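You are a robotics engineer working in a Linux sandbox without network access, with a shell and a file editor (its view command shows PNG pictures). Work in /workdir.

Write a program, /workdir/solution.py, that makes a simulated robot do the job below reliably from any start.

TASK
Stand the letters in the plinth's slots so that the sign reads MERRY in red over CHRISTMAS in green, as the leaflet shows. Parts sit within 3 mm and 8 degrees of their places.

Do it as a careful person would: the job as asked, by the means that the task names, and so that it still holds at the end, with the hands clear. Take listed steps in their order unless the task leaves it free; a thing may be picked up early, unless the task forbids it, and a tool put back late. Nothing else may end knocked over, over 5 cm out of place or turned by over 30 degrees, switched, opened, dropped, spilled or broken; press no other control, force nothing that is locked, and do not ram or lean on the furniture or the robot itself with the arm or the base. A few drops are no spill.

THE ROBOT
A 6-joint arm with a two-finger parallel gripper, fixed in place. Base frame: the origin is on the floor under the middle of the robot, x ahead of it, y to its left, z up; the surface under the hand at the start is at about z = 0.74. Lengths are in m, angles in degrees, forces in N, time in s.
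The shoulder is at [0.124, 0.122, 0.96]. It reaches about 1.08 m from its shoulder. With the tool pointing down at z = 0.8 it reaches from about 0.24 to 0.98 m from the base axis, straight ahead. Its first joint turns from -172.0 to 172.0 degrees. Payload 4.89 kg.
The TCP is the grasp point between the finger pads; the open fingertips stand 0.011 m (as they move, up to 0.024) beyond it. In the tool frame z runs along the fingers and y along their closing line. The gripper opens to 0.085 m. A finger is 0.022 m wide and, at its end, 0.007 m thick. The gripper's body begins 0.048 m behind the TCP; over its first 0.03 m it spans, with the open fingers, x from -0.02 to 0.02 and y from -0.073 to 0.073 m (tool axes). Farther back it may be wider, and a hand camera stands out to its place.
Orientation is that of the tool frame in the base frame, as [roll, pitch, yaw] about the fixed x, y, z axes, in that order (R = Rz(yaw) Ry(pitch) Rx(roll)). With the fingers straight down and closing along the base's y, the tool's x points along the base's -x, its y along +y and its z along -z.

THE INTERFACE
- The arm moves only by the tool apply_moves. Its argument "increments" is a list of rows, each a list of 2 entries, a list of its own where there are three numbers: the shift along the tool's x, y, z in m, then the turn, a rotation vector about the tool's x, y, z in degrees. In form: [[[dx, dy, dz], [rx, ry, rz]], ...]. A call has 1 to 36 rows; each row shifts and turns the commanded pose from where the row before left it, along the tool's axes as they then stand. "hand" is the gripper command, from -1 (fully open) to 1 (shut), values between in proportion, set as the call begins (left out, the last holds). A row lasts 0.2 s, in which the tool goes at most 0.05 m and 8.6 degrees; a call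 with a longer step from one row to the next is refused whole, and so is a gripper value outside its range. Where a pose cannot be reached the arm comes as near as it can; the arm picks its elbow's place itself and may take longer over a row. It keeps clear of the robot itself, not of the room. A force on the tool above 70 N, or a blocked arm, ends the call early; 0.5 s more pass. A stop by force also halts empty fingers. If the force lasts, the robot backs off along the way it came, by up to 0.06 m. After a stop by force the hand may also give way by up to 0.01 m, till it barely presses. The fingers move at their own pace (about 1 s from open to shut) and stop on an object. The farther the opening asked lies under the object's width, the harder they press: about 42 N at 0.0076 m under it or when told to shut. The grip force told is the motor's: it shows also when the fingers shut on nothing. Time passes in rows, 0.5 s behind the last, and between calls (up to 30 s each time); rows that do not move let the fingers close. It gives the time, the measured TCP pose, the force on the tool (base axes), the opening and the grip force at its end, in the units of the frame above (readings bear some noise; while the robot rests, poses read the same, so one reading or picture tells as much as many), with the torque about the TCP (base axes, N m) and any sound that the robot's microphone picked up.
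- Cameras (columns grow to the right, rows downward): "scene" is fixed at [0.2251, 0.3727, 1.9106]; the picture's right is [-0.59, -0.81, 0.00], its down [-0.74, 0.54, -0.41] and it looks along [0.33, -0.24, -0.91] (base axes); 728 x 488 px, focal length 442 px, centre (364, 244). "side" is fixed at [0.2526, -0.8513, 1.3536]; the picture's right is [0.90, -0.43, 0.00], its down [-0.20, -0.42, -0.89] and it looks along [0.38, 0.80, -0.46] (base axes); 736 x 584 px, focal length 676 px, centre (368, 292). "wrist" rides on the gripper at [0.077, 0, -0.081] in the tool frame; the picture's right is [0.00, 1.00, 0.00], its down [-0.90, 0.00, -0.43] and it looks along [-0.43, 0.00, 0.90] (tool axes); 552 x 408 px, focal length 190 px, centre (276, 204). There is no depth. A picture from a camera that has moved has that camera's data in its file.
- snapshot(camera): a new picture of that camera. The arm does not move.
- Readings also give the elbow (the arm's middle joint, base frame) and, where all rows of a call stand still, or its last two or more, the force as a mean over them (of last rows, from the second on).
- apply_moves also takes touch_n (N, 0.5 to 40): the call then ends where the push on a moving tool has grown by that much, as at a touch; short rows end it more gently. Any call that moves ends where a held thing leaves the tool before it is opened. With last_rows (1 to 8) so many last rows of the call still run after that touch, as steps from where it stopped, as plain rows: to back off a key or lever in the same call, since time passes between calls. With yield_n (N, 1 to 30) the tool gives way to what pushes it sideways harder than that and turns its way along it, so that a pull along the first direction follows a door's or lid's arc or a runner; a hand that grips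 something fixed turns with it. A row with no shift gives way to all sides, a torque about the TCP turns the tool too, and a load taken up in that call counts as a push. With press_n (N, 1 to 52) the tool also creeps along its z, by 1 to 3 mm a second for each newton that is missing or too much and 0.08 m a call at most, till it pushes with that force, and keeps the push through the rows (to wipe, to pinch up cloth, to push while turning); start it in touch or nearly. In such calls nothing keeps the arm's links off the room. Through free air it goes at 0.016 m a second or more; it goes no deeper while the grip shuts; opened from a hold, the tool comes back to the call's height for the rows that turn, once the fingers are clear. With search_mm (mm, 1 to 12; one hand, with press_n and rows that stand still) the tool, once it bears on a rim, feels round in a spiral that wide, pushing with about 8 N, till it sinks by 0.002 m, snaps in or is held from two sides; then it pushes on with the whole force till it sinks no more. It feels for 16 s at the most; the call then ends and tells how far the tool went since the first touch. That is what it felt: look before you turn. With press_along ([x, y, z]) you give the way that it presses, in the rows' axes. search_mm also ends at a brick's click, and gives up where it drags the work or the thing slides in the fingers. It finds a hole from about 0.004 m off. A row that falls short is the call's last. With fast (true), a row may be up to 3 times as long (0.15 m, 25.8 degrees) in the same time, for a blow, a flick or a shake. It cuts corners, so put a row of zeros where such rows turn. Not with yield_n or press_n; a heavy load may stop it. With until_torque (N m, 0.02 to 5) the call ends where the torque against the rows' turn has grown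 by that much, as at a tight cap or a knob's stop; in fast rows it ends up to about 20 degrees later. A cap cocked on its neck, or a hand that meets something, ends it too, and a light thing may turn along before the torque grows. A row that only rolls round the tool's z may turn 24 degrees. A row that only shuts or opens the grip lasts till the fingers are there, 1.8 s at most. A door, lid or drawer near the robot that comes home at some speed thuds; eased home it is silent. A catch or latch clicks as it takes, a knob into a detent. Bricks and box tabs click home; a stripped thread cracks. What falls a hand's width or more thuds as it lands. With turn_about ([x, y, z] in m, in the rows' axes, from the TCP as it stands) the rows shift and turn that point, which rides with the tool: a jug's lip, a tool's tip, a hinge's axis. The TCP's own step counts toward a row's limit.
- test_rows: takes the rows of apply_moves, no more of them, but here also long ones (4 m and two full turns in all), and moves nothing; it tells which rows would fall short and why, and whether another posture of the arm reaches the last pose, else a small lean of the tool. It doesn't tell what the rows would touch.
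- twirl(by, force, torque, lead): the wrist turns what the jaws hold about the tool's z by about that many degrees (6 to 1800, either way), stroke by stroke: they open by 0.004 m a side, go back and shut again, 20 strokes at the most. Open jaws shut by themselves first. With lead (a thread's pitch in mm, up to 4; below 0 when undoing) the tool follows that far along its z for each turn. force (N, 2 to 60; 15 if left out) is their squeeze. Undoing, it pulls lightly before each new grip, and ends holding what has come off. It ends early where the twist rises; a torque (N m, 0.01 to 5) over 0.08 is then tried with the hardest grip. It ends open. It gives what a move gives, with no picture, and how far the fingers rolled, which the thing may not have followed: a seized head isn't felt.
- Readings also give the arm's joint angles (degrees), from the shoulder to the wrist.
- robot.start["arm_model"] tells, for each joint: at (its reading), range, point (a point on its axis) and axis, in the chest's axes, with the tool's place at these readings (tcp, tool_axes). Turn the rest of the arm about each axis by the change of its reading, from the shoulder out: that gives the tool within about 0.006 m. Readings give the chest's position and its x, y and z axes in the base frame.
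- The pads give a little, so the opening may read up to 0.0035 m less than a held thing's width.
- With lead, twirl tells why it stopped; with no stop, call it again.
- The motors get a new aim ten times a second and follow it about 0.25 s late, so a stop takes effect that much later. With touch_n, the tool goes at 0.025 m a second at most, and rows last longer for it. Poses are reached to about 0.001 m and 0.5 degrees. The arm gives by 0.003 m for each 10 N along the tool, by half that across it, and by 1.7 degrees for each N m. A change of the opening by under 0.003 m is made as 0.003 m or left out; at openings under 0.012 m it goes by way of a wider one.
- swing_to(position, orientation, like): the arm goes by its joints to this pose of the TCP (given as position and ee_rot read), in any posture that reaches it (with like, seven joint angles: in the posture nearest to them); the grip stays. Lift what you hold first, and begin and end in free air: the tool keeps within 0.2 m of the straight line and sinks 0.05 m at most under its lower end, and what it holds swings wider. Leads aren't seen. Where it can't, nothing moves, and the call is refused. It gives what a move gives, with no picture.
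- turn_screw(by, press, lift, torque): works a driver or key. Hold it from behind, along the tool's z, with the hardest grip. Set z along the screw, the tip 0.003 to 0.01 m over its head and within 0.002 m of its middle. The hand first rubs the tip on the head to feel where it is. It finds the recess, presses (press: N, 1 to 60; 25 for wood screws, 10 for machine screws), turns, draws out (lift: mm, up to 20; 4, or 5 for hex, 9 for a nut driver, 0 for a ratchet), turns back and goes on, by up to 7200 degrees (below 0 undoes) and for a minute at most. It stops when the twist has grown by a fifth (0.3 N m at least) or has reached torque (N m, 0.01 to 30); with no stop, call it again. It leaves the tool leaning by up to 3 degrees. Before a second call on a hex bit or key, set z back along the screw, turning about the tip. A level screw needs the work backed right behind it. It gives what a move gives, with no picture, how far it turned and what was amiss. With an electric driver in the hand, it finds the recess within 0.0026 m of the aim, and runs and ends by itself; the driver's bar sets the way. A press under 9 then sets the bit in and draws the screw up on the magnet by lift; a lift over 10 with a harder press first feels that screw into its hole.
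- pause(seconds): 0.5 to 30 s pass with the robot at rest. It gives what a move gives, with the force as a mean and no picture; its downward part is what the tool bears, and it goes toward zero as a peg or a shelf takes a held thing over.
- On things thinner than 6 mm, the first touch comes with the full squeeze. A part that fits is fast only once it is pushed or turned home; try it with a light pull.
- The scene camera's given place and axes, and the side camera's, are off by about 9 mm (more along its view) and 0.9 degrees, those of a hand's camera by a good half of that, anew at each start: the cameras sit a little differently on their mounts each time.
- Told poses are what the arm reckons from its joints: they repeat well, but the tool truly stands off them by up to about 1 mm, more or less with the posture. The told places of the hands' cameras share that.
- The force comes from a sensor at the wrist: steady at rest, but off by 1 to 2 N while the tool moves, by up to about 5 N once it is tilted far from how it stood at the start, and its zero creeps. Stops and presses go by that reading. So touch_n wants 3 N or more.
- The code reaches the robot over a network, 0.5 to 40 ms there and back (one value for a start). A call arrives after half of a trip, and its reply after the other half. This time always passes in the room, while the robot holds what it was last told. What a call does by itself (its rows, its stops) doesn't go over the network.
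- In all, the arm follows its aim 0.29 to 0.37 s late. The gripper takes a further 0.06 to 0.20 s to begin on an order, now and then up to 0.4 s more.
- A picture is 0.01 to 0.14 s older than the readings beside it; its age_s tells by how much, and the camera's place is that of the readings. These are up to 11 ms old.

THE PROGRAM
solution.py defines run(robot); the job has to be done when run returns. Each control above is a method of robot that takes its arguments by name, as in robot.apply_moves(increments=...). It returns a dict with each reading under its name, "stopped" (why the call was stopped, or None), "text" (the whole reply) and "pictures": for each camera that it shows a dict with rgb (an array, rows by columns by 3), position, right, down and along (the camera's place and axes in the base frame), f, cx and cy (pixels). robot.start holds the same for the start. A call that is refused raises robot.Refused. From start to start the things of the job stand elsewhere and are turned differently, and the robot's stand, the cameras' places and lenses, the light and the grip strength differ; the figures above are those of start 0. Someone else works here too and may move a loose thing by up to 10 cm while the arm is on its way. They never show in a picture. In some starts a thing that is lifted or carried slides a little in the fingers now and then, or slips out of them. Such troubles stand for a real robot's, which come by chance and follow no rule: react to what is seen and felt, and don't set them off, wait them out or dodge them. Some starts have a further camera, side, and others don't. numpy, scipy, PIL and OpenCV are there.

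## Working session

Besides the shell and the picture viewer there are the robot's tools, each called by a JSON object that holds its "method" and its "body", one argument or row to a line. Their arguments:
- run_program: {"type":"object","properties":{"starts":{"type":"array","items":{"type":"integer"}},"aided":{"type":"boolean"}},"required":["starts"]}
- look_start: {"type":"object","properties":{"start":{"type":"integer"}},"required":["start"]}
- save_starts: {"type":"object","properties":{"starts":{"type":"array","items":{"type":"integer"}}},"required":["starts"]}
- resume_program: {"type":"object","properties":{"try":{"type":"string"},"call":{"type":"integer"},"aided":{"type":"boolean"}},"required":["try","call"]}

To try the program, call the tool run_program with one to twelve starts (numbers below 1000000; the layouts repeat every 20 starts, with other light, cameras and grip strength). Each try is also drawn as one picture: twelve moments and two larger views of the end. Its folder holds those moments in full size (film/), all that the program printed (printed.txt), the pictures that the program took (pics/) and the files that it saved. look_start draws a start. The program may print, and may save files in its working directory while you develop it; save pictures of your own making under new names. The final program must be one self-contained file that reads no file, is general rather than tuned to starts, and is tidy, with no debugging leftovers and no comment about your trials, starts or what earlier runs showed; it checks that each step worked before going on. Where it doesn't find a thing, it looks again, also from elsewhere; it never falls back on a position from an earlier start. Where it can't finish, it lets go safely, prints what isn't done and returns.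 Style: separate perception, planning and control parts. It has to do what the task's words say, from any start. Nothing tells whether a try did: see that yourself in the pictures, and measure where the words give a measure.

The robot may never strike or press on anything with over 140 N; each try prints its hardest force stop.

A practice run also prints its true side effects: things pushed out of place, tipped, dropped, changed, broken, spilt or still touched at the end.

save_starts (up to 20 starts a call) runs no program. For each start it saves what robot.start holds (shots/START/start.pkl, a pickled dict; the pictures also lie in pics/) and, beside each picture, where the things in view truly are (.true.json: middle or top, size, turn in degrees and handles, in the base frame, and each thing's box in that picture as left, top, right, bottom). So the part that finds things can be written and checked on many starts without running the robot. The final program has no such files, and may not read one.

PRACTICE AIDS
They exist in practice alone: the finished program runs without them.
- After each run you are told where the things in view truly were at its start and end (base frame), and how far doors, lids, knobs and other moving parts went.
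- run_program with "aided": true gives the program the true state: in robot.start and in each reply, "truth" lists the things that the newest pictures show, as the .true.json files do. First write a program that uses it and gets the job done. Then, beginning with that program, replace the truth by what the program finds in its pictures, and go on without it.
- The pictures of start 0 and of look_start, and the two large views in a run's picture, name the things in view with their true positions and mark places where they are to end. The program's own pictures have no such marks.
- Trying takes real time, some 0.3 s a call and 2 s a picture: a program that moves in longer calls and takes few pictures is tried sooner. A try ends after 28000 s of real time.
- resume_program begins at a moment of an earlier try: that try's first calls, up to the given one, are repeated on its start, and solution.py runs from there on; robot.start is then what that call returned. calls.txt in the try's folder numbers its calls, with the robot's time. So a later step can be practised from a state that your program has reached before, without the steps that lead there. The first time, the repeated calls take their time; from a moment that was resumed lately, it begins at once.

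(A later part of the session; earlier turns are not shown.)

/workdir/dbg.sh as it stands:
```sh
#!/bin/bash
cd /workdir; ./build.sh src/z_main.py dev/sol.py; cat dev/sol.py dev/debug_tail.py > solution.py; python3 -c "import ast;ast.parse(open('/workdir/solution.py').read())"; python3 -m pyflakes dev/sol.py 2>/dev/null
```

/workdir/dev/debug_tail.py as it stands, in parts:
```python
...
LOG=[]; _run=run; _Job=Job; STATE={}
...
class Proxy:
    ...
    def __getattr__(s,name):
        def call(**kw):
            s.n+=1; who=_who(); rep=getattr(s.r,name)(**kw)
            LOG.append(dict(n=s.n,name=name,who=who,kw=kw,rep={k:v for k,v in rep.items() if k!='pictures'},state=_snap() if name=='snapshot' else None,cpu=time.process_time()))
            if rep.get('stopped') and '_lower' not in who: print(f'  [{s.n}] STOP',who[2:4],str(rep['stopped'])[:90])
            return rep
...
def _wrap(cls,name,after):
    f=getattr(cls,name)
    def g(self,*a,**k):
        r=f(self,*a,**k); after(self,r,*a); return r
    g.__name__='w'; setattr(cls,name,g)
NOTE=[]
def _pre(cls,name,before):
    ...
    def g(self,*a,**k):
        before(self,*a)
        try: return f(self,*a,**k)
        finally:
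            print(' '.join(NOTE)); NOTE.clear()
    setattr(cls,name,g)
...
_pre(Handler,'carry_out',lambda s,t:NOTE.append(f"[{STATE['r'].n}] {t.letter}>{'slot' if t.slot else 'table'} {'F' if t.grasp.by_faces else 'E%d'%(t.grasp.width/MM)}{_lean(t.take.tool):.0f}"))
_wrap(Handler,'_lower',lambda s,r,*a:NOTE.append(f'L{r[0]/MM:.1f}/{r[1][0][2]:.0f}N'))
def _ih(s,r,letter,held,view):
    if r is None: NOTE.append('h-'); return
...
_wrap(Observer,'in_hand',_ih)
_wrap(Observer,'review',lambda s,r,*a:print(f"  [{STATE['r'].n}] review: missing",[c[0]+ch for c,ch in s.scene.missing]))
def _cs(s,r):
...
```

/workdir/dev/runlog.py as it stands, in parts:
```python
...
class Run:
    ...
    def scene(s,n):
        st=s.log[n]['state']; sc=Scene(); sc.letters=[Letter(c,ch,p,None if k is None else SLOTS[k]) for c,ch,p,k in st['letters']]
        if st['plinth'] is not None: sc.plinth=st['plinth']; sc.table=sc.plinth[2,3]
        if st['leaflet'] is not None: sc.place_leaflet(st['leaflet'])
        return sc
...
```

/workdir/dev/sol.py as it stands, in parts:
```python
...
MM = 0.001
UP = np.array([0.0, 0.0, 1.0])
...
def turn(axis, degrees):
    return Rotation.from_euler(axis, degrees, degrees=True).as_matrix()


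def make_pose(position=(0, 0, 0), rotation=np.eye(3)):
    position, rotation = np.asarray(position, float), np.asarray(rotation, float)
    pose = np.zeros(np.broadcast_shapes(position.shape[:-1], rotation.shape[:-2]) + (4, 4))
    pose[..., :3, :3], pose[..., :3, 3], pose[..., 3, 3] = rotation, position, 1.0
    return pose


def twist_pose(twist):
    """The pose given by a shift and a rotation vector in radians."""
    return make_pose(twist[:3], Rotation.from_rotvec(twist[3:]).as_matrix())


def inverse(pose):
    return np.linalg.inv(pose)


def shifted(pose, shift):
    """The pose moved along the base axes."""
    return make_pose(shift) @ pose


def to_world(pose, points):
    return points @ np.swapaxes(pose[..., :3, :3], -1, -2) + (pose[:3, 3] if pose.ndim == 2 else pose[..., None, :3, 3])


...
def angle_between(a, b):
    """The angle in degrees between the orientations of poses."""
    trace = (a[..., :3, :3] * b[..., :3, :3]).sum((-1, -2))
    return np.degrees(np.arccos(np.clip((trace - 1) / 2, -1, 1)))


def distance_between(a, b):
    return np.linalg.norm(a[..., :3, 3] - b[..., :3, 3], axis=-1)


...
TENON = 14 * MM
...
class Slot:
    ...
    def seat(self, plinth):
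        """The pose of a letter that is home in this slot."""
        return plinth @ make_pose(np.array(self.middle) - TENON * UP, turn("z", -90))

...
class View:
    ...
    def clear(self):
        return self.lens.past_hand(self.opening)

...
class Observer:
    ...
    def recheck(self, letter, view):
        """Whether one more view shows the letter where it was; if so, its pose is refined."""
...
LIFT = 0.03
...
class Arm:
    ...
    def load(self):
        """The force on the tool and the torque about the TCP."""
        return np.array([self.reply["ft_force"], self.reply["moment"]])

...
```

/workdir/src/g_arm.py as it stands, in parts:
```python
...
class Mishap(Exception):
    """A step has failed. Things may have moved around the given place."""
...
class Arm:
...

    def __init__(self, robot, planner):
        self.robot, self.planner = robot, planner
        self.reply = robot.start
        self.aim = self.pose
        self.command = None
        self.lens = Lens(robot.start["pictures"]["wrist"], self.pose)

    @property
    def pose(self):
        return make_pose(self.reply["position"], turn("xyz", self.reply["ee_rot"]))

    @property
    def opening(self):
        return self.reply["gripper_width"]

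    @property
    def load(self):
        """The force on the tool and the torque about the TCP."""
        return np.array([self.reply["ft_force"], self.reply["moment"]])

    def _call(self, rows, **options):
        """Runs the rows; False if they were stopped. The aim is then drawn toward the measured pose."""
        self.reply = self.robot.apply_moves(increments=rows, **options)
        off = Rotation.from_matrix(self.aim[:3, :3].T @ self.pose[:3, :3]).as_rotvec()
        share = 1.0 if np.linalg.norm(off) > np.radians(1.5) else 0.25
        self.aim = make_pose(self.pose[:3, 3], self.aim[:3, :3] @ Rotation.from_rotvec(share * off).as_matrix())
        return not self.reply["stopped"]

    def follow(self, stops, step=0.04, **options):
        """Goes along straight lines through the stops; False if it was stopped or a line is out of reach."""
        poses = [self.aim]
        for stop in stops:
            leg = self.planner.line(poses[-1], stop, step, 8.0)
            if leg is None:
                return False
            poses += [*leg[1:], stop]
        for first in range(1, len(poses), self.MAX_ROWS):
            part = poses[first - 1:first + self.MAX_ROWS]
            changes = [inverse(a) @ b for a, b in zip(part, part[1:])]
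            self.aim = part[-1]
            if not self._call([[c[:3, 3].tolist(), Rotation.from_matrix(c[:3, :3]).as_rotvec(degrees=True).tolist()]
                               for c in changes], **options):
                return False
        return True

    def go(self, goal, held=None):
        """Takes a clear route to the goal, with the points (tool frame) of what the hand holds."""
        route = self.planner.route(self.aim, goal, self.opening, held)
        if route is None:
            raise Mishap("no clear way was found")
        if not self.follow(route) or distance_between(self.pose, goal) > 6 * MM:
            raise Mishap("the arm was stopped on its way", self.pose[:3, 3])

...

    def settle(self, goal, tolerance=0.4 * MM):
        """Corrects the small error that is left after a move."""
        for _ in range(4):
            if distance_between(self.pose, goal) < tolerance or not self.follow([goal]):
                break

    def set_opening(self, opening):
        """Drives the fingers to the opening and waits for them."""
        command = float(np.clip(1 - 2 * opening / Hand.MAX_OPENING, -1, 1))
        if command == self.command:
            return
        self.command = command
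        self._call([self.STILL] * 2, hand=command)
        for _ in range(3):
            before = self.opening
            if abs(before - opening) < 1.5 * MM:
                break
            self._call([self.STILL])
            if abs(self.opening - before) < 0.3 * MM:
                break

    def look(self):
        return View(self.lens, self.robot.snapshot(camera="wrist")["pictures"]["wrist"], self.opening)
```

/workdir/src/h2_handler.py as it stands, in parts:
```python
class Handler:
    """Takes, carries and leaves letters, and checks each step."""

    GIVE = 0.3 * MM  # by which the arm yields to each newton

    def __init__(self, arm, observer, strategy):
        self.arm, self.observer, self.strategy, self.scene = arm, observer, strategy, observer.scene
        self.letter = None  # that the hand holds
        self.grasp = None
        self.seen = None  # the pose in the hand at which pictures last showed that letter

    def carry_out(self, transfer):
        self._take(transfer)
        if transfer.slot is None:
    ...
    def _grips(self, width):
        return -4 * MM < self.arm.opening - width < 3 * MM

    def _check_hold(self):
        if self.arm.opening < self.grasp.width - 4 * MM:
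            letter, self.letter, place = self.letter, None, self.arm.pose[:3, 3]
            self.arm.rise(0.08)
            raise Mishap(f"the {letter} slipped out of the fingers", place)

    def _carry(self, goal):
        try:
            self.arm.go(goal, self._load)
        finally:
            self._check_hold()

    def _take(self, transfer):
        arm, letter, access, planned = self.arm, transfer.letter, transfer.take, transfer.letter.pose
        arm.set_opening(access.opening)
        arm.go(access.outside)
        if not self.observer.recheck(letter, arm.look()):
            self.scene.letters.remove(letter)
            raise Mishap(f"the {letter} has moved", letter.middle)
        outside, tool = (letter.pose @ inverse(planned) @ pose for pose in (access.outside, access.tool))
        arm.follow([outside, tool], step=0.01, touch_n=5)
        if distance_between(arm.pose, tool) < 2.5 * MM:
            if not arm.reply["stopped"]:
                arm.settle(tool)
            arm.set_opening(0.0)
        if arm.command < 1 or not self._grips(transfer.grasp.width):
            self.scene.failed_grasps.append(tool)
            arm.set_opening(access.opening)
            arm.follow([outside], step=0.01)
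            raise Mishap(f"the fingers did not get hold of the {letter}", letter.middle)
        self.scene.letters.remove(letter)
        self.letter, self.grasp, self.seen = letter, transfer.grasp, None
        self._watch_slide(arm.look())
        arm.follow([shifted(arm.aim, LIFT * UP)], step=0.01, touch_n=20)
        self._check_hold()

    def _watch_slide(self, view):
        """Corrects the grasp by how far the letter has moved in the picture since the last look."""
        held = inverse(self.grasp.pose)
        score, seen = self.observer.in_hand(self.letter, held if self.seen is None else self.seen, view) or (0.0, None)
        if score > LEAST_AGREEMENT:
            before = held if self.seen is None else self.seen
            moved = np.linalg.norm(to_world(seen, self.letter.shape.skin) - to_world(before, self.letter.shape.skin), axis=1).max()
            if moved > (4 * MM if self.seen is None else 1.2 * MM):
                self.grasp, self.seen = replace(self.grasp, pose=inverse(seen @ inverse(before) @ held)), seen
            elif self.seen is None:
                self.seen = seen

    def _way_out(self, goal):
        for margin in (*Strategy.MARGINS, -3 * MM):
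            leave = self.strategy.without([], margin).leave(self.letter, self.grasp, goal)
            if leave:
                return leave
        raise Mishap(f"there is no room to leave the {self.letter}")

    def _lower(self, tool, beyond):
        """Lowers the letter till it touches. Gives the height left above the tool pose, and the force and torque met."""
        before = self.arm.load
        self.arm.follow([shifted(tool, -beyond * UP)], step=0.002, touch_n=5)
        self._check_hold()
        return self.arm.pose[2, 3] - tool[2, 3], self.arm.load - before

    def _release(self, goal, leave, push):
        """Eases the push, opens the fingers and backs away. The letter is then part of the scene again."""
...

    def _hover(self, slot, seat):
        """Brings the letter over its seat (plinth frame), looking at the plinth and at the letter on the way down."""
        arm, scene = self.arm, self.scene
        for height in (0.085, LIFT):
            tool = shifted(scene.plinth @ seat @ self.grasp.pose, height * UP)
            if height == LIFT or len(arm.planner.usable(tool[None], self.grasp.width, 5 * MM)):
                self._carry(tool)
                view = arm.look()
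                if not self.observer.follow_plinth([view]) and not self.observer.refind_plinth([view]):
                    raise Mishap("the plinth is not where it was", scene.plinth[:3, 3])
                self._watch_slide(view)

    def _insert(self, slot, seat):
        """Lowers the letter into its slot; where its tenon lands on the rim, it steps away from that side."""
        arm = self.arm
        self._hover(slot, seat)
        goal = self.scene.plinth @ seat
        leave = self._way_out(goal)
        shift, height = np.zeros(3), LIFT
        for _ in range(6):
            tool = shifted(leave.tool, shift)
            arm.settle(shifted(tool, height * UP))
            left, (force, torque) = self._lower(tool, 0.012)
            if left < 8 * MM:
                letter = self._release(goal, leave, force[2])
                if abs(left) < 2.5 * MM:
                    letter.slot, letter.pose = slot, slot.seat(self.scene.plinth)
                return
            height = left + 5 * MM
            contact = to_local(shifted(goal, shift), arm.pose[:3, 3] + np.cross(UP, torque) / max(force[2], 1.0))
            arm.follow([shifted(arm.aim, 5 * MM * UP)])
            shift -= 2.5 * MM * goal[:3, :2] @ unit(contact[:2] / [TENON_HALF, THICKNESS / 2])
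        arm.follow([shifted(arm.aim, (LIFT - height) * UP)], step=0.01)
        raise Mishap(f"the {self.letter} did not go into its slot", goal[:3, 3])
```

{"method": "resume_program", "body": {
  "try": "008_start0",
  "call": 201
}}

```text
start 0: the program ran to its end; ended at 523 s after 105 calls; force stops 0; side effects: sg red is still touched; picture: runs/009_start0/film.png
truly, at the start (base frame, m): red letter m middle [0.812, 0.368, 0.776], turned 91.0 degrees; red letter e middle [0.584, -0.234, 0.782], turned -90.0 degrees; red letter r middle [0.457, -0.261, 0.776], turned 95.0 degrees; red letter r middle [0.838, -0.375, 0.776], turned -144.0 degrees; red letter y middle [0.644, -0.306, 0.782], turned -90.0 degrees; green letter c middle [0.495, 0.193, 0.776], turned -157.0 degrees; green letter h middle [0.36, 0.218, 0.776], turned -91.0 degrees; green letter r middle [0.845, -0.214, 0.776], turned 132.0 degrees; green letter i middle [0.527, -0.136, 0.746], turned 53.0 degrees; green letter s middle [0.506, 0.097, 0.776], turned -20.0 degrees; green letter t middle [0.402, 0.377, 0.776], turned 62.0 degrees; green letter m middle [0.676, 0.524, 0.75], turned 176.0 degrees; green letter a middle [0.79, -0.251, 0.776], turned -31.0 degrees; green letter s middle [0.809, 0.44, 0.776], turned -18.0 degrees; stepped sign plinth middle [0.634, 0.06, 0.781], turned -90.0 degrees; red letter o middle [0.704, -0.234, 0.782], turned -90.0 degrees
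truly, at the end (base frame, m): red letter m middle [0.674, 0.152, 0.844], turned -90.0 degrees; red letter e middle [0.674, 0.107, 0.844], turned -90.0 degrees; red letter r middle [0.674, 0.014, 0.844], turned -90.0 degrees; red letter r middle [0.673, 0.06, 0.844], turned -90.0 degrees; red letter y middle [0.674, -0.031, 0.87], turned 90.0 degrees; green letter c middle [0.495, 0.193, 0.776], turned -157.0 degrees; green letter h middle [0.36, 0.218, 0.776], turned -91.0 degrees; green letter r middle [0.845, -0.214, 0.776], turned 132.0 degrees; green letter i middle [0.527, -0.136, 0.746], turned 53.0 degrees; green letter s middle [0.506, 0.097, 0.776], turned -20.0 degrees; green letter t middle [0.402, 0.377, 0.776], turned 62.0 degrees; green letter m middle [0.676, 0.524, 0.75], turned 176.0 degrees; green letter a middle [0.79, -0.251, 0.776], turned -31.0 degrees; green letter s middle [0.809, 0.44, 0.776], turned -18.0 degrees; stepped sign plinth middle [0.634, 0.06, 0.781], turned -90.0 degrees; leaflet middle [0.881, 0.047, 0.873], turned -88.0 degrees
0.2] 2s stopped in row 6: the force on the tool 
  [69] STOP ['_run', 'run'] stopped in row 6: the force on the tool changed by as much as was asked; the commanded pos
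yield2 (0, 3.0) plinth moved [0.12 0.14] e [0.79 0.24] [-0.81  0.14] r [-0.   -0.   -0.05] -> [-0.81  2.84 14.37] [ 0.3  -0.    0.05] F [-0.3 -0.3  0.5] 2s stopped in row 6: the force on the tool 
  [76] STOP ['_run', 'run'] stopped in row 3: it sank and bears again, or is held from two sides; the commanded pose i
search (0, 0) plinth moved [-0.13  0.06] e [ 0.75 -0.6 ] [-0.55  0.2 ] r [ 0.3  -0.    0.07] -> [ 1.25 -0.8   0.57] [-0.2  -0.1  -0.03] F [0.1 0.1 0.1] 3s stopped in row 3: it sank and bears agai
  [83] STOP ['_run', 'run'] stopped in row 3: it sank and bears again, or is held from two sides; the commanded pose i
search (1.3, 0) plinth moved [ 0.03 -0.15] e [-0.64 -0.17] [0.66 0.23] r [-0.2  -0.1  -0.06] -> [ 1.06 -0.87  0.57] [-0.3   0.3   0.14] F [-0.1  0.2  1.4] 4s stopped in row 3: it sank and bears agai
  [90] STOP ['_run', 'run'] stopped in row 3: it sank and bears again, or is held from two sides; the commanded pose i
search (0, -1.3) plinth moved [0.04 0.06] e [-0.16  0.48] [ 0.14 -1.02] r [0.   0.1  0.15] -> [ 2.24 -0.62  0.67] [-0.49  1.1  -0.25] F [-4.5 -0.8  0.6] 7s stopped in row 3: it sank and bears agai
time_s: 489.3 position: [0.6751, -0.0385, 0.8705] ee_rot: [178.9, -0.5, -90.4] ft_force: [-4.2, 0.5, 0.5] mean force: [-0.18, 1.06, 5.91] moment: [0.07, 0.18, 0.05] gripper_width: 0.012 gripper_force: 41.7 joint angles: [-15.8, 26.1, 0.0, 99.4, 124.6, 90.8, -1
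  [97] STOP ['_run', 'run'] stopped in row 3: it sank and bears again, or is held from two sides; the commanded pose i
search (-2.5, 0) plinth moved [ 0.16 -0.32] e [ 0.45 -0.21] [ 0.55 -0.01] r [-0.2   0.2  -0.27] -> [ 0.95 -0.51  0.27] [-0.2   0.2   0.13] F [ 1.4 -0.3  0.4] 7s stopped in row 3: it sank and bears agai
  [104] STOP ['_run', 'run'] stopped in row 3: it sank and bears again, or is held from two sides; the commanded pose i
search (0, 3.0) plinth moved [-0.   0.2] e [-0.11 -0.14] [-0.51 -0.14] r [ 0.2  -0.1  -0.01] -> [ 1.19 -0.64  0.17] [-0.1   0.   -0.01] F [-0.4  0.2  0.3] 7s stopped in row 3: it sank and bears agai
time_s: 520.1 position: [0.6743, -0.0386, 0.87] ee_rot: [180.0, -0.1, -90.1] ft_force: [-0.5, 0.5, 0.5] mean force: [-0.86, 0.25, 6.62] moment: [-0.13, -0.08, 0.01] gripper_width: 0.012 gripper_force: 42.2 joint angles: [-16.1, 25.7, 0.0, 100.5, 126.2, 90.1, -
calls 105 cpu 1 t 522.8
```

```bash
cd /workdir; grep -v STOP runs/009_start0/printed.txt | cut -c1-200; cd dev; python3 - <<'E'
from runlog import *
import pickle
d=pickle.load(open('/workdir/runs/009_start0/log.pkl','rb'))['log']
print([e for e in d if e['n']==104][0]['rep']['text'])
print([e for e in d if e['n']==69][0]['rep']['stopped'])
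print([e for e in d if e['n']==104][0]['rep'].keys())
E
```

```text
touch20 (0, 0) plinth moved [0.29 0.08] e [-0.01  0.15] [0.19 0.45] r [ 0.1   0.2  -0.05] -> [ 0.69 -1.05  0.87] [ 0.1  -0.   -0.05] F [-2.5 -3.8 11.5] 3s 
touch20 (1.3, 0) plinth moved [-0.05  0.08] e [0.77 0.22] [-0.43 -0.48] r [ 0.1  -0.1   0.02] -> [ 1.27 -1.08  0.87] [ 0.4  -0.    0.12] F [-2.2  0.1 13. ] 3s 
touch20 (0, -1.3) plinth moved [-0.08  0.06] e [-0.42  0.62] [ 0.28 -0.68] r [-0.3   0.2  -0.02] -> [ 0.58 -1.48  0.57] [ 0.    0.   -0.02] F [-1.2  3.4 14.3] 3s 
touch20 (-2.5, 0) plinth moved [-0.1  -0.14] e [-0.33 -0.2 ] [-0.53 -0.3 ] r [ 0.1  -0.1   0.03] -> [-2.73 -0.   14.67] [ 0.1  -0.1   0.03] F [ 0.7  1.  -0.2] 2s stopped in row 7: the force on the too
touch20 (0, 3.0) plinth moved [-0.35  0.16] e [-0.12  0.42] [-0.02  0.02] r [-0.3   0.2   0.01] -> [-0.12  2.82 14.57] [0.   0.2  0.11] F [ 0.6 -0.2  0.6] 2s stopped in row 8: the force on the tool 
yield2 (0, 0) plinth moved [0.42 0.01] e [ 0.41 -0.47] [-0.49  0.33] r [-0.3   0.    0.13] -> [ 0.81 -0.97  0.67] [-0.2  -0.1   0.13] F [-2.3  0.  13.1] 3s 
yield2 (1.3, 0) plinth moved [-0.05 -0.26] e [-0.06 -0.12] [-0.26 -0.02] r [-0.   -0.   -0.08] -> [ 1.04 -0.72  0.47] [-0.2  -0.1  -0.08] F [-3.  -0.5 12. ] 3s 
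yield2 (0, -1.3) plinth moved [-0.15  0.19] e [0.04 0.17] [-0.46 -0.03] r [-0.   -0.   -0.11] -> [ 0.74 -1.53  0.57] [-0.   -0.   -0.11] F [-2.2  0.9 12.1] 3s 
yield2 (-2.5, 0) plinth moved [-0.18 -0.08] e [-0.38  0.34] [0.02 0.04] r [-0.   -0.   -0.11] -> [-2.08  0.24 14.67] [-0.   -0.   -0.11] F [0.4 0.2 0.2] 2s stopped in row 6: the force on the tool 
yield2 (0, 3.0) plinth moved [0.12 0.14] e [0.79 0.24] [-0.81  0.14] r [-0.   -0.   -0.05] -> [-0.81  2.84 14.37] [ 0.3  -0.    0.05] F [-0.3 -0.3  0.5] 2s stopped in row 6: the force on the tool 
search (0, 0) plinth moved [-0.13  0.06] e [ 0.75 -0.6 ] [-0.55  0.2 ] r [ 0.3  -0.    0.07] -> [ 1.25 -0.8   0.57] [-0.2  -0.1  -0.03] F [0.1 0.1 0.1] 3s stopped in row 3: it sank and bears agai
search (1.3, 0) plinth moved [ 0.03 -0.15] e [-0.64 -0.17] [0.66 0.23] r [-0.2  -0.1  -0.06] -> [ 1.06 -0.87  0.57] [-0.3   0.3   0.14] F [-0.1  0.2  1.4] 4s stopped in row 3: it sank and bears agai
search (0, -1.3) plinth moved [0.04 0.06] e [-0.16  0.48] [ 0.14 -1.02] r [0.   0.1  0.15] -> [ 2.24 -0.62  0.67] [-0.49  1.1  -0.25] F [-4.5 -0.8  0.6] 7s stopped in row 3: it sank and bears agai
time_s: 489.3 position: [0.6751, -0.0385, 0.8705] ee_rot: [178.9, -0.5, -90.4] ft_force: [-4.2, 0.5, 0.5] mean force: [-0.18, 1.06, 5.91] moment: [0.07, 0.18, 0.05] gripper_width: 0.012 gripper_force:
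search (-2.5, 0) plinth moved [ 0.16 -0.32] e [ 0.45 -0.21] [ 0.55 -0.01] r [-0.2   0.2  -0.27] -> [ 0.95 -0.51  0.27] [-0.2   0.2   0.13] F [ 1.4 -0.3  0.4] 7s stopped in row 3: it sank and bears aga
search (0, 3.0) plinth moved [-0.   0.2] e [-0.11 -0.14] [-0.51 -0.14] r [ 0.2  -0.1  -0.01] -> [ 1.19 -0.64  0.17] [-0.1   0.   -0.01] F [-0.4  0.2  0.3] 7s stopped in row 3: it sank and bears agai
time_s: 520.1 position: [0.6743, -0.0386, 0.87] ee_rot: [180.0, -0.1, -90.1] ft_force: [-0.5, 0.5, 0.5] mean force: [-0.86, 0.25, 6.62] moment: [-0.13, -0.08, 0.01] gripper_width: 0.012 gripper_force:
calls 105 cpu 1 t 522.8
time_s: 520.1
position: [0.6743, -0.0386, 0.87]
ee_rot: [180.0, -0.1, -90.1]
ft_force: [-0.5, 0.5, 0.5]
mean force: [-0.86, 0.25, 6.62]
moment: [-0.13, -0.08, 0.01]
gripper_width: 0.012
gripper_force: 42.2
joint angles: [-16.1, 25.7, 0.0, 100.5, 126.2, 90.1, -106.0]
elbow: [0.239, -0.044, 1.3431]
joints allow a turn about the tool's z of: [280.0, -70.0]
the tool went since the first touch: [0.0012, -0.0034, -0.014]
chest position: [0.0, 0.0002, 0.9599]
chest axes: [[1.0, 0.0, 0.0], [0.0, 1.0, 0.0], [0.0, 0.0, 1.0]]
stopped in row 3: it sank and bears again, or is held from two sides; the commanded pose is now the measured one
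stopped in row 6: the force on the tool changed by as much as was asked; the commanded pose now lies on the row's line, as far along as the tool got
dict_keys(['stopped', 'text', 'time_s', 'position', 'ee_rot', 'ft_force', 'mean force', 'moment', 'gripper_width', 'gripper_force', 'joint angles', 'elbow', "joints allow a turn about the tool's z of", 'the tool went since the first touch', 'chest position', 'chest axes', 'stopped in row 3'])
```

```bash
cd /workdir; cat > dev/ed.py <<'E'
def sub(p,old,new,cnt=1):
    p='/workdir/'+p; s=open(p).read(); assert old in s,(p,old); open(p,'w').write(s.replace(old,new,cnt))
def between(p,a,b,new):
    p='/workdir/'+p; s=open(p).read(); i=s.index(a); j=s.index(b,i) if b else len(s); open(p,'w').write(s[:i]+new+s[j:])
E
cd dev; python3 - <<'E'
from ed import *
p='src/g_arm.py'
between(p,'    @property\n    def load(','    def follow(','''    @property
    def upward_force(self):
        return self.reply.get("mean force", self.reply["ft_force"])[2]

    def _call(self, rows, **options):
        """Runs the rows; False if they were stopped. The aim is then drawn toward the measured pose."""
        self.reply = self.robot.apply_moves(increments=rows, **options)
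        off = inverse(self.aim) @ self.pose
        astray = distance_between(self.aim, self.pose) > 2.5 * MM or angle_between(self.aim, self.pose) > 1.5
        share = 1.0 if astray or self.reply["stopped"] else 0.25
        self.aim = self.aim @ twist_pose(share * np.r_[off[:3, 3], Rotation.from_matrix(off[:3, :3]).as_rotvec()])
        return not self.reply["stopped"]

''')
between(p,'    def settle(','    def set_opening(','''    def feel_home(self, force, width_mm):
        """Presses straight down, feeling round for a hole where the held thing lands on a rim."""
        self._call([self.STILL] * 3, press_n=force, search_mm=width_mm, press_along=(-self.aim[2, :3]).tolist())

    def relax(self):
        """Gives way to the forces and torques on the tool."""
        self._call([self.STILL] * 4, yield_n=1)
        self.aim = self.pose

''')
p='src/h2_handler.py'
between(p,'    def _take(','    def _watch_slide','''    def _take(self, transfer):
        arm, letter, access, planned = self.arm, transfer.letter, transfer.take, transfer.letter.pose
        arm.set_opening(access.opening)
        arm.go(access.outside)
        if not self.observer.recheck(letter, arm.look()):
            self.scene.letters.remove(letter)
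            raise Mishap(f"the {letter} has moved", letter.middle)
        outside, tool = (letter.pose @ inverse(planned) @ pose for pose in (access.outside, access.tool))
        arm.follow([outside, tool], step=0.01, touch_n=5)
        arrived = distance_between(arm.pose, tool) < 2.5 * MM
        if arrived:
            # The pads centre the letter between them; along them it is gripped where the tool has really come to.
            off = inverse(tool) @ arm.pose
            roll = Rotation.from_matrix(off[:3, :3]).as_rotvec()[1]
            grasp = replace(transfer.grasp, pose=transfer.grasp.pose @ twist_pose([off[0, 3], 0, off[2, 3], 0, roll, 0]))
            arm.set_opening(0.0)
            if self._grips(grasp.width):
                self.scene.letters.remove(letter)
                self.letter, self.grasp, self.seen = letter, grasp, None
                self._watch_slide(arm.look())
                if self._lift():
                    return
                self.letter = None
                self.scene.letters.append(letter)
        self.scene.failed_grasps.append(tool)
        arm.set_opening(access.opening)
        arm.follow([outside], step=0.01)
        raise Mishap(f"the {letter} could not be picked up", letter.middle)

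    def _lift(self):
        """Lifts the gripped letter; False, with the letter back down, if it sticks in something."""
        arm, start = self.arm, self.arm.aim
        for wiggle in (0, 0, 3, -3):
            if wiggle:
                tenon = make_pose(to_world(inverse(self.grasp.pose), TENON / 2 * UP))
                arm.follow([arm.aim @ tenon @ make_pose(rotation=turn("y", wiggle)) @ inverse(tenon)])
            lifted = arm.follow([shifted(arm.aim, (start[2, 3] + LIFT - arm.aim[2, 3]) * UP)], step=0.005, touch_n=4)
            self._check_hold()
            if lifted:
                return True
            arm.relax()
        arm.follow([start], step=0.005, touch_n=8)
        return False

''')
sub(p,'''        held = inverse(self.grasp.pose)
''','''        return
        held = inverse(self.grasp.pose)
''')
between(p,'    def _lower(','    def _hover','''    def _release(self, leave):
        """Opens the fingers and backs away. The letter is then part of the scene again."""
        arm, letter = self.arm, self.letter
        off = arm.aim[:3, 3] - leave.tool[:3, 3]
        self.letter, letter.pose, letter.views = None, arm.pose @ inverse(self.grasp.pose), ()
        self.scene.letters.append(letter)
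        arm.set_opening(leave.opening)
        arm.follow([shifted(leave.outside, off)], step=0.012)
        return letter

    def _put_down(self, goal):
        if goal is None:
            raise Mishap("no free spot was found")
        self._carry(shifted(goal @ self.grasp.pose, LIFT * UP))
        self._watch_slide(self.arm.look())
        leave = self._way_out(goal)
        self.arm.follow([shifted(leave.tool, -0.012 * UP)], step=0.002, touch_n=5)
        self._check_hold()
        self._release(leave).staged = True

''')
between(p,'    def _insert(',None,'''    def _insert(self, slot, seat):
        arm = self.arm
        self._hover(slot, seat)
        leave = self._way_out(self.scene.plinth @ seat)
        for width in (4, 8):
            arm.follow([shifted(leave.tool, (TENON + 5 * MM) * UP)], step=0.004, touch_n=5)
            arm.feel_home(15, width)
            self._check_hold()
            left = arm.pose[2, 3] - leave.tool[2, 3]
            if left < 8 * MM:
                letter = self._release(leave)
                if abs(left) < 2 * MM:
                    letter.slot, letter.pose = slot, slot.seat(self.scene.plinth)
                return
            arm.follow([shifted(arm.aim, 6 * MM * UP)], step=0.003)
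        arm.follow([shifted(leave.tool, LIFT * UP)], step=0.01)
        raise Mishap(f"the {self.letter} did not go into its slot", self.arm.pose[:3, 3])
''')
sub(p,'''    GIVE = 0.3 * MM  # by which the arm yields to each newton

''','')
p='dev/debug_tail.py'
sub(p,"_wrap(Handler,'_lower',lambda s,r,*a:NOTE.append(f'L{r[0]/MM:.1f}/{r[1][0][2]:.0f}N'))\n",'''def _rel(s,leave):
    d=(s.arm.pose[:3,3]-leave.tool[:3,3])/MM; NOTE.append(f'd{d[0]:.1f},{d[1]:.1f},{d[2]:.1f}')
_f=Handler._release
def _r2(s,leave): _rel(s,leave); return _f(s,leave)
Handler._release=_r2
''')
sub(p,"'_lower' not in who","not any(x in who for x in('_put_down',)) and 'it sank' not in rep['stopped']")
sub(p,'''_wrap(Observer,'review',lambda s,r,*a:print(f"  [{STATE['r'].n}] review: missing",[c[0]+ch for c,ch in s.scene.missing]))''','''def _rv(s,r,*a):
    c=s.scene.clutter; LOG[-1]['clutter']=(c.corners,c.height.copy(),c.bare.copy(),s.scene.heaps.astype(np.float32)[::4])
    if s.scene.missing: print(f"  [{STATE['r'].n}] review: missing",[c[0]+ch for c,ch in s.scene.missing])
_wrap(Observer,'review',_rv)''')
sub(p,"print(' '.join(NOTE)); NOTE.clear()","print(' '.join(NOTE),end='; '); NOTE.clear()")
sub(p,"print(f'  [{s.n}] STOP',who[2:4],str(rep['stopped'])[:90])","print(f'\\n  [{s.n}] STOP',who[2],str(rep['stopped'])[8:70])")
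E
cd ..; ./dbg.sh
```

```text
(no output)
```

{"method": "run_program", "body": {
  "starts": [1,2,3,4,5,6],
  "aided": true
}}

```text
start 1: the program ran to its end; ended at 929 s after 423 calls; force stops 0; side effects: none; picture: runs/010_start1/film.png
truly, at the start (base frame, m): red letter m middle [0.73, 0.318, 0.776], turned 53.0 degrees; red letter e middle [0.584, -0.134, 0.782], turned -90.0 degrees; red letter r middle [0.461, -0.053, 0.776], turned -33.0 degrees; red letter r middle [0.871, -0.262, 0.776], turned -97.0 degrees; red letter y middle [0.585, -0.081, 0.776], turned -174.0 degrees; green letter c middle [0.785, 0.618, 0.776], turned -165.0 degrees; green letter h middle [0.585, 0.631, 0.751], turned -5.0 degrees; green letter r middle [0.819, -0.108, 0.776], turned -92.0 degrees; green letter i middle [0.466, -0.2, 0.776], turned -101.0 degrees; green letter s middle [0.438, 0.512, 0.776], turned -158.0 degrees; green letter t middle [0.793, 0.436, 0.776], turned -142.0 degrees; green letter m middle [0.481, 0.16, 0.776], turned 123.0 degrees; green letter a middle [0.864, -0.116, 0.776], turned -38.0 degrees; green letter s middle [0.464, 0.274, 0.776], turned 107.0 degrees; dark letter holder middle [0.614, -0.17, 0.75], turned -90.0 degrees; red christmas t-shirt middle [0.625, -0.356, 0.782], its own corners (two of the hem, then the upper outer ends) [[0.618, -0.284, 0.746], [0.636, -0.354, 0.745], [0.525, -0.399, 0.745], [0.705, -0.303, 0.745]], the middle of its top edge [0.61, -0.414, 0.751], 18% lying open
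truly, at the end (base frame, m): red letter m middle [0.673, 0.251, 0.844], turned -90.0 degrees; red letter e middle [0.673, 0.205, 0.844], turned -90.0 degrees; red letter r middle [0.673, 0.113, 0.844], turned -90.0 degrees; red letter r middle [0.673, 0.159, 0.844], turned -90.0 degrees; red letter y middle [0.673, 0.067, 0.844], turned 90.0 degrees; green letter c middle [0.598, 0.343, 0.788], turned -90.0 degrees; green letter h middle [0.598, 0.297, 0.788], turned 90.0 degrees; green letter r middle [0.597, 0.251, 0.788], turned -90.0 degrees; green letter i middle [0.597, 0.205, 0.788], turned -90.0 degrees; green letter s middle [0.596, -0.024, 0.788], turned -90.0 degrees; green letter t middle [0.597, 0.113, 0.788], turned -90.0 degrees; green letter m middle [0.597, 0.067, 0.788], turned 89.0 degrees; green letter a middle [0.597, 0.021, 0.788], turned -90.0 degrees; green letter s middle [0.597, 0.159, 0.788], turned -91.0 degrees; stepped sign plinth middle [0.633, 0.159, 0.781], turned -90.0 degrees; red letter o middle [0.704, -0.134, 0.782], turned -90.0 degrees
[77] red M>slot F0 d-0.2,0.6,0.5; [99] red E>slot F0 d-1.7,-0.8,0.7; [120] red R>slot F0 d0.0,0.4,-0.1; [141] red R>slot F0 d-1.5,2.6,0.9; [162] red Y>slot F0 d0.1,0.6,-3.8; [189] green C>slot F15 d2.2,-1.3,1.1; [210] green H>table E3224 d0.3,0.4,0.9; [229] green H>slot F0 d-1.4,0.2,0.7; [250] green R>slot F0 d-0.9,3.9,0.5; [272] green I>slot F0 d-2.6,-0.8,2.9; [297] green S>slot F0 d-0.1,0.9,-0.7; [318] green T>slot F0 d-0.8,2.7,0.8; [339] green M>slot F0 d-1.2,1.7,0.2; [361] green A>slot F15 d-1.3,-0.3,0.3; [382] green S>slot F0 d-1.4,1.8,-0.6; The sign reads MERRY CHRISTMAS.
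calls 423 cpu 42 t 929.2

start 2: the program ran to its end; ended at 846 s after 393 calls; force stops 0; side effects: none; picture: runs/010_start2/film.png
truly, at the start (base frame, m): red letter m middle [0.543, 0.521, 0.776], turned -108.0 degrees; red letter e middle [0.408, -0.369, 0.776], turned -87.0 degrees; red letter r middle [0.487, -0.06, 0.776], turned 67.0 degrees; red letter r middle [0.772, -0.203, 0.776], turned 179.0 degrees; red letter y middle [0.884, -0.273, 0.776], turned 129.0 degrees; green letter c middle [0.764, 0.473, 0.776], turned 0.0 degrees; green letter h middle [0.769, 0.559, 0.776], turned 103.0 degrees; green letter r middle [0.804, -0.362, 0.776], turned 173.0 degrees; green letter i middle [0.554, -0.185, 0.776], turned 162.0 degrees; green letter s middle [0.483, 0.276, 0.776], turned -153.0 degrees; green letter t middle [0.424, 0.4, 0.776], turned -143.0 degrees; green letter m middle [0.49, 0.144, 0.776], turned -92.0 degrees; green letter a middle [0.753, -0.063, 0.776], turned -58.0 degrees; green letter s middle [0.877, 0.396, 0.776], turned 42.0 degrees; green letter n middle [0.524, 0.354, 0.782], turned -90.0 degrees; pale letter holder middle [0.614, 0.39, 0.75], turned -90.0 degrees
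truly, at the end (base frame, m): red letter m middle [0.671, 0.152, 0.844], turned -90.0 degrees; red letter e middle [0.671, 0.106, 0.844], turned -90.0 degrees; red letter r middle [0.671, 0.014, 0.844], turned -90.0 degrees; red letter r middle [0.671, 0.06, 0.844], turned -89.0 degrees; red letter y middle [0.671, -0.032, 0.844], turned 91.0 degrees; green letter c middle [0.594, 0.244, 0.788], turned -90.0 degrees; green letter h middle [0.595, 0.198, 0.788], turned -90.0 degrees; green letter r middle [0.594, 0.152, 0.788], turned -89.0 degrees; green letter i middle [0.595, 0.106, 0.788], turned -90.0 degrees; green letter s middle [0.595, -0.124, 0.788], turned -90.0 degrees; green letter t middle [0.595, 0.014, 0.788], turned -90.0 degrees; green letter m middle [0.595, -0.032, 0.788], turned 90.0 degrees; green letter a middle [0.595, -0.078, 0.788], turned 91.0 degrees; green letter s middle [0.595, 0.06, 0.788], turned -90.0 degrees; stepped sign plinth middle [0.631, 0.06, 0.781], turned -90.0 degrees; green letter n middle [0.524, 0.354, 0.782], turned -90.0 degrees
[77] red M>slot F0 d-1.3,1.6,0.9; [98] red E>slot F0 d-0.4,1.8,0.5; [120] red R>slot F0 d-1.1,-0.9,0.5; [141] red R>slot F0 d-3.0,-2.3,0.2; [162] red Y>slot F0 d-1.3,-1.6,1.0; [183] green C>slot F0 d-0.6,-1.6,0.5; [204] green H>slot F0 d0.0,-3.5,0.9; [225] green R>slot F0 d-2.6,0.7,-0.4; [246] green I>slot F0 d-0.0,-2.5,1.0; [267] green S>slot F0 d0.1,-1.5,0.1; [289] green T>slot F0 d-0.9,2.6,1.3; [310] green M>slot F0 d-0.3,-3.2,0.9; [331] green A>slot F0 d-1.1,-2.3,0.2; [352] green S>slot F0 d-0.1,0.7,0.2; The sign reads MERRY CHRISTMAS.
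calls 393 cpu 39 t 846.2

start 3: the program ran to its end; ended at 988 s after 504 calls; force stops 0; side effects: none; picture: runs/010_start3/film.png
truly, at the start (base frame, m): red letter m middle [0.946, 0.418, 0.776], turned 145.0 degrees; red letter e middle [0.895, -0.135, 0.776], turned -175.0 degrees; red letter r middle [0.626, 0.088, 0.776], turned -66.0 degrees; red letter r middle [0.874, -0.18, 0.776], turned 121.0 degrees; red letter y middle [0.54, -0.221, 0.776], turned 110.0 degrees; green letter c middle [0.573, 0.253, 0.776], turned 165.0 degrees; green letter h middle [0.546, 0.339, 0.776], turned -12.0 degrees; green letter r middle [0.804, -0.206, 0.782], turned -90.0 degrees; green letter i middle [0.532, -0.171, 0.776], turned 4.0 degrees; green letter s middle [0.609, 0.153, 0.776], turned 46.0 degrees; green letter t middle [0.61, 0.369, 0.776], turned -76.0 degrees; green letter m middle [0.555, 0.377, 0.776], turned 164.0 degrees; green letter a middle [0.956, -0.183, 0.776], turned -101.0 degrees; green letter s middle [0.668, 0.604, 0.776], turned -147.0 degrees; green letter n middle [0.624, 0.454, 0.782], turned -90.0 degrees; pale letter holder middle [0.714, 0.49, 0.75], turned -90.0 degrees
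truly, at the end (base frame, m): red letter m middle [0.772, 0.251, 0.844], turned 89.0 degrees; red letter e middle [0.772, 0.205, 0.844], turned -90.0 degrees; red letter r middle [0.771, 0.113, 0.844], turned -90.0 degrees; red letter r middle [0.772, 0.159, 0.844], turned -90.0 degrees; red letter y middle [0.771, 0.067, 0.844], turned -90.0 degrees; green letter c middle [0.696, 0.343, 0.788], turned -90.0 degrees; green letter h middle [0.696, 0.297, 0.788], turned -90.0 degrees; green letter r middle [0.696, 0.251, 0.788], turned -90.0 degrees; green letter i middle [0.696, 0.205, 0.788], turned 91.0 degrees; green letter s middle [0.695, -0.025, 0.788], turned -90.0 degrees; green letter t middle [0.696, 0.113, 0.788], turned -90.0 degrees; green letter m middle [0.696, 0.067, 0.788], turned -90.0 degrees; green letter a middle [0.695, 0.021, 0.788], turned 90.0 degrees; green letter s middle [0.696, 0.159, 0.788], turned -90.0 degrees; stepped sign plinth middle [0.732, 0.159, 0.781], turned -90.0 degrees; red letter o middle [0.804, -0.134, 0.782], turned -90.0 degrees
[77] red M>slot F45 d-0.3,0.3,-1.8; [98] red E>slot F0 d-0.3,0.2,0.6; [119] red R>slot F0 d-2.2,1.4,-0.2; [140] red R>slot F0 d-1.0,-1.8,0.4; [161] red Y>slot F0 d-1.5,-0.7,-1.4; [182] green C>slot F0 d-1.3,3.3,0.4; [203] green H>slot F0 d-0.9,-1.5,0.8; [225] green R>slot F0 d-1.7,-1.8,0.6; [246] green I>slot F0 d-0.0,0.2,-5.4; [271] green S>slot F0 d-2.0,-2.2,-1.1; [292] green T>slot F0 d0.5,0.5,0.3; [313] green M>slot F0 d-0.0,0.3,-0.0; [334] green A>table E4015 d0.7,0.3,-0.4; [352] green A>slot F0 d-2.0,0.1,-0.8; [374] green S>slot F0 d-3.6,0.4,0.0;   check: empty ['green I']

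  [421] STOP _lift in row 3: the force on the tool changed by as much as was aske

  [423] STOP _lift in row 2: the force on the tool changed by as much as was aske

  [426] STOP _lift in row 2: the force on the tool changed by as much as was aske

  [429] STOP _lift in row 2: the force on the tool changed by as much as was aske
[413] green I>slot F0; Trying again: the green I could not be picked up.
  check: empty ['green I']
  check: empty ['green I']
Not in place: green I
calls 504 cpu 54 t 988.5

start 4: the program ran to its end; ended at 979 s after 473 calls; force stops 0; side effects: none; picture: runs/010_start4/film.png
truly, at the start (base frame, m): red letter m middle [0.809, 0.511, 0.776], turned 79.0 degrees; red letter e middle [0.807, -0.064, 0.776], turned -85.0 degrees; red letter r middle [0.474, 0.077, 0.776], turned 78.0 degrees; red letter r middle [0.5, -0.179, 0.759], turned -77.0 degrees; red letter y middle [0.848, -0.029, 0.776], turned -97.0 degrees; green letter c middle [0.399, 0.52, 0.776], turned 34.0 degrees; green letter h middle [0.537, 0.731, 0.776], turned -92.0 degrees; green letter r middle [0.71, -0.136, 0.782], turned -78.0 degrees; green letter i middle [0.729, 0.094, 0.776], turned 76.0 degrees; green letter s middle [0.854, 0.537, 0.776], turned -140.0 degrees; green letter t middle [0.512, 0.257, 0.776], turned 169.0 degrees; green letter m middle [0.522, 0.387, 0.776], turned 101.0 degrees; green letter a middle [0.861, -0.08, 0.776], turned 26.0 degrees; green letter s middle [0.382, 0.425, 0.776], turned 139.0 degrees; stepped sign plinth middle [0.634, 0.21, 0.781], turned -90.0 degrees; red letter o middle [0.695, -0.066, 0.782], turned -78.0 degrees
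truly, at the end (base frame, m): red letter m middle [0.672, 0.3, 0.844], turned -90.0 degrees; red letter e middle [0.671, 0.254, 0.844], turned -90.0 degrees; red letter r middle [0.671, 0.209, 0.844], turned -89.0 degrees; red letter r middle [0.672, 0.163, 0.844], turned -90.0 degrees; red letter y middle [0.672, 0.117, 0.844], turned -90.0 degrees; green letter c middle [0.596, 0.393, 0.788], turned -90.0 degrees; green letter h middle [0.596, 0.347, 0.788], turned -90.0 degrees; green letter r middle [0.596, 0.301, 0.788], turned -89.0 degrees; green letter i middle [0.595, 0.255, 0.788], turned -90.0 degrees; green letter s middle [0.595, 0.209, 0.788], turned -90.0 degrees; green letter t middle [0.596, 0.163, 0.788], turned 90.0 degrees; green letter m middle [0.595, 0.117, 0.788], turned -90.0 degrees; green letter a middle [0.595, 0.07, 0.788], turned 90.0 degrees; green letter s middle [0.595, 0.024, 0.788], turned -90.0 degrees; stepped sign plinth middle [0.631, 0.209, 0.781], turned -90.0 degrees; red letter o middle [0.695, -0.066, 0.782], turned -78.0 degrees
[77] red M>slot F0 d-0.4,-1.6,1.8; [98] red E>slot F0 d-2.2,-0.9,0.4; [119] red R>slot F0 d-1.2,-0.8,0.8; [140] red R>table F34; Trying again: the red R has moved.

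  [172] STOP _take in row 11: the force on the tool changed by as much as was ask
[168] red R>table F32; Trying again: the red R could not be picked up.
[198] red R>table F11 d0.6,-0.2,-0.5; [216] red R>slot F49 d-0.4,0.5,0.4; [237] red Y>slot F0 d-0.1,0.2,0.4; [259] green C>slot F0 d-2.4,0.8,0.4; [280] green H>slot F0 d-1.1,-0.2,0.9; [301] green R>slot F0 d-1.0,-1.7,0.6; [323] green I>slot F30 d-3.8,-0.8,0.9; [345] green S>slot F15 d-0.8,-1.4,0.5; [366] green T>slot F0 d0.4,-0.7,0.9; [388] green M>slot F0 d-3.6,0.2,0.9; [410] green A>slot F0 d-3.3,0.6,0.4; [431] green S>slot F0 d-3.1,-0.4,0.5; The sign reads MERRY CHRISTMAS.
calls 473 cpu 46 t 979.2

start 5: the program ran to its end; ended at 869 s after 417 calls; force stops 0; side effects: none; picture: runs/010_start5/film.png
truly, at the start (base frame, m): red letter m middle [0.518, 0.692, 0.776], turned -23.0 degrees; red letter e middle [0.48, -0.11, 0.776], turned 15.0 degrees; red letter r middle [0.53, 0.162, 0.776], turned -108.0 degrees; red letter r middle [0.952, -0.07, 0.776], turned 160.0 degrees; red letter y middle [0.853, -0.038, 0.776], turned 38.0 degrees; green letter c middle [0.823, 0.751, 0.776], turned 41.0 degrees; green letter h middle [0.489, 0.418, 0.776], turned -143.0 degrees; green letter r middle [0.78, 0.079, 0.776], turned 52.0 degrees; green letter i middle [0.577, -0.108, 0.782], turned -88.0 degrees; green letter s middle [0.547, 0.383, 0.776], turned -120.0 degrees; green letter t middle [0.487, 0.286, 0.776], turned 78.0 degrees; green letter m middle [0.78, 0.433, 0.776], turned -120.0 degrees; green letter a middle [0.896, -0.142, 0.776], turned -80.0 degrees; green letter s middle [0.882, 0.524, 0.776], turned 37.0 degrees; red letter o middle [0.755, -0.029, 0.782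], turned -88.0 degrees; dark letter holder middle [0.666, -0.068, 0.75], turned -88.0 degrees
truly, at the end (base frame, m): red letter m middle [0.719, 0.353, 0.844], turned 91.0 degrees; red letter e middle [0.719, 0.307, 0.844], turned -89.0 degrees; red letter r middle [0.721, 0.216, 0.844], turned -89.0 degrees; red letter r middle [0.72, 0.262, 0.844], turned -89.0 degrees; red letter y middle [0.722, 0.17, 0.844], turned 91.0 degrees; green letter c middle [0.641, 0.444, 0.788], turned -90.0 degrees; green letter h middle [0.642, 0.398, 0.788], turned -89.0 degrees; green letter r middle [0.643, 0.352, 0.788], turned -89.0 degrees; green letter i middle [0.644, 0.306, 0.788], turned -89.0 degrees; green letter s middle [0.644, 0.261, 0.788], turned -89.0 degrees; green letter t middle [0.645, 0.214, 0.788], turned -89.0 degrees; green letter m middle [0.646, 0.169, 0.788], turned 91.0 degrees; green letter a middle [0.647, 0.122, 0.788], turned -89.0 degrees; green letter s middle [0.647, 0.076, 0.788], turned -89.0 degrees; stepped sign plinth middle [0.68, 0.261, 0.781], turned -89.0 degrees; dark letter holder middle [0.666, -0.068, 0.75], turned -88.0 degrees
[77] red M>slot F0 d-2.5,3.4,1.0; [98] red E>slot F0 d-1.7,2.5,0.8; [120] red R>slot F0 d-0.3,1.7,0.4; [141] red R>slot F0 d-1.1,2.3,-0.3; [162] red Y>slot F0 d-0.3,2.3,1.1; [183] green C>slot F45 d-5.4,0.4,-0.2; [204] green H>slot F0 d-2.6,0.7,0.5; [225] green R>slot F0 d0.3,0.9,0.1; [248] green I>slot F0 d-0.4,-0.9,0.9; [270] green S>slot F0 d-2.7,0.2,-0.3; [291] green T>slot F0 d-0.1,0.6,0.1; [312] green M>slot F0 d-0.4,1.2,0.1; [335] green A>slot F0 d-1.6,-0.8,-0.1; [356] green S>table F30 d0.4,0.1,0.4; [375] green S>slot F0 d-1.7,-0.5,-0.3; The sign reads MERRY CHRISTMAS.
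calls 417 cpu 40 t 868.5

start 6: the program ran to its end; ended at 891 s after 421 calls; force stops 0; side effects: none; picture: runs/010_start6/film.png
truly, at the start (base frame, m): red letter m middle [0.835, 0.422, 0.776], turned -78.0 degrees; red letter e middle [0.496, 0.116, 0.776], turned 140.0 degrees; red letter r middle [0.532, 0.035, 0.776], turned 53.0 degrees; red letter r middle [0.569, -0.245, 0.782], turned -95.0 degrees; red letter y middle [0.879, -0.203, 0.776], turned 12.0 degrees; green letter c middle [0.465, 0.218, 0.776], turned 88.0 degrees; green letter h middle [0.869, 0.509, 0.776], turned -89.0 degrees; green letter r middle [0.777, -0.287, 0.759], turned -8.0 degrees; green letter i middle [0.421, -0.301, 0.776], turned -131.0 degrees; green letter s middle [0.746, 0.004, 0.776], turned -58.0 degrees; green letter t middle [0.523, 0.277, 0.776], turned -4.0 degrees; green letter m middle [0.345, 0.295, 0.776], turned -15.0 degrees; green letter a middle [0.85, -0.154, 0.776], turned 169.0 degrees; green letter s middle [0.773, 0.466, 0.776], turned -173.0 degrees; red letter o middle [0.695, -0.185, 0.782], turned -95.0 degrees; dark letter holder middle [0.603, -0.212, 0.75], turned -95.0 degrees
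truly, at the end (base frame, m): red letter m middle [0.676, 0.202, 0.844], turned 91.0 degrees; red letter e middle [0.677, 0.156, 0.844], turned -89.0 degrees; red letter r middle [0.679, 0.064, 0.844], turned -89.0 degrees; red letter r middle [0.678, 0.11, 0.844], turned -89.0 degrees; red letter y middle [0.68, 0.018, 0.844], turned -89.0 degrees; green letter c middle [0.598, 0.292, 0.788], turned -88.0 degrees; green letter h middle [0.599, 0.246, 0.788], turned 91.0 degrees; green letter r middle [0.6, 0.2, 0.788], turned -88.0 degrees; green letter i middle [0.601, 0.154, 0.788], turned 91.0 degrees; green letter s middle [0.606, -0.076, 0.788], turned -89.0 degrees; green letter t middle [0.603, 0.062, 0.788], turned 91.0 degrees; green letter m middle [0.604, 0.016, 0.788], turned 91.0 degrees; green letter a middle [0.605, -0.03, 0.788], turned -89.0 degrees; green letter s middle [0.602, 0.108, 0.788], turned -88.0 degrees; stepped sign plinth middle [0.638, 0.109, 0.781], turned -89.0 degrees; green letter n middle [0.524, 0.404, 0.782], turned -90.0 degrees
[77] red M>slot F0 d0.2,-1.5,0.3; [98] red E>slot F0 d-0.5,-1.5,0.6; [119] red R>slot F0 d-0.6,2.0,0.2; [140] red R>slot F0 d0.2,-1.4,0.1; [161] red Y>slot F0 d0.3,1.2,0.3; [183] green C>slot F0 d-0.5,-2.6,0.4; [204] green H>slot F30 d0.8,-3.9,1.0; [225] green R>table F19 d-0.9,-0.1,-0.5; [245] green R>slot F0 d0.1,-3.0,0.9; [267] green I>slot F0 d-0.3,-2.0,0.6; [288] green S>slot F0 d0.2,-3.2,0.4; [309] green T>slot F0 d-0.3,1.6,0.8; [330] green M>slot F0 d-2.6,-1.4,0.3; [352] green A>slot F15 d0.8,-1.9,-0.9; 
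  [371] STOP go in row 4: the held thing left the tool; the commanded pose is 
[380] green S>slot F0 d-1.3,-1.0,0.3; The sign reads MERRY CHRISTMAS.
calls 421 cpu 42 t 890.6
```

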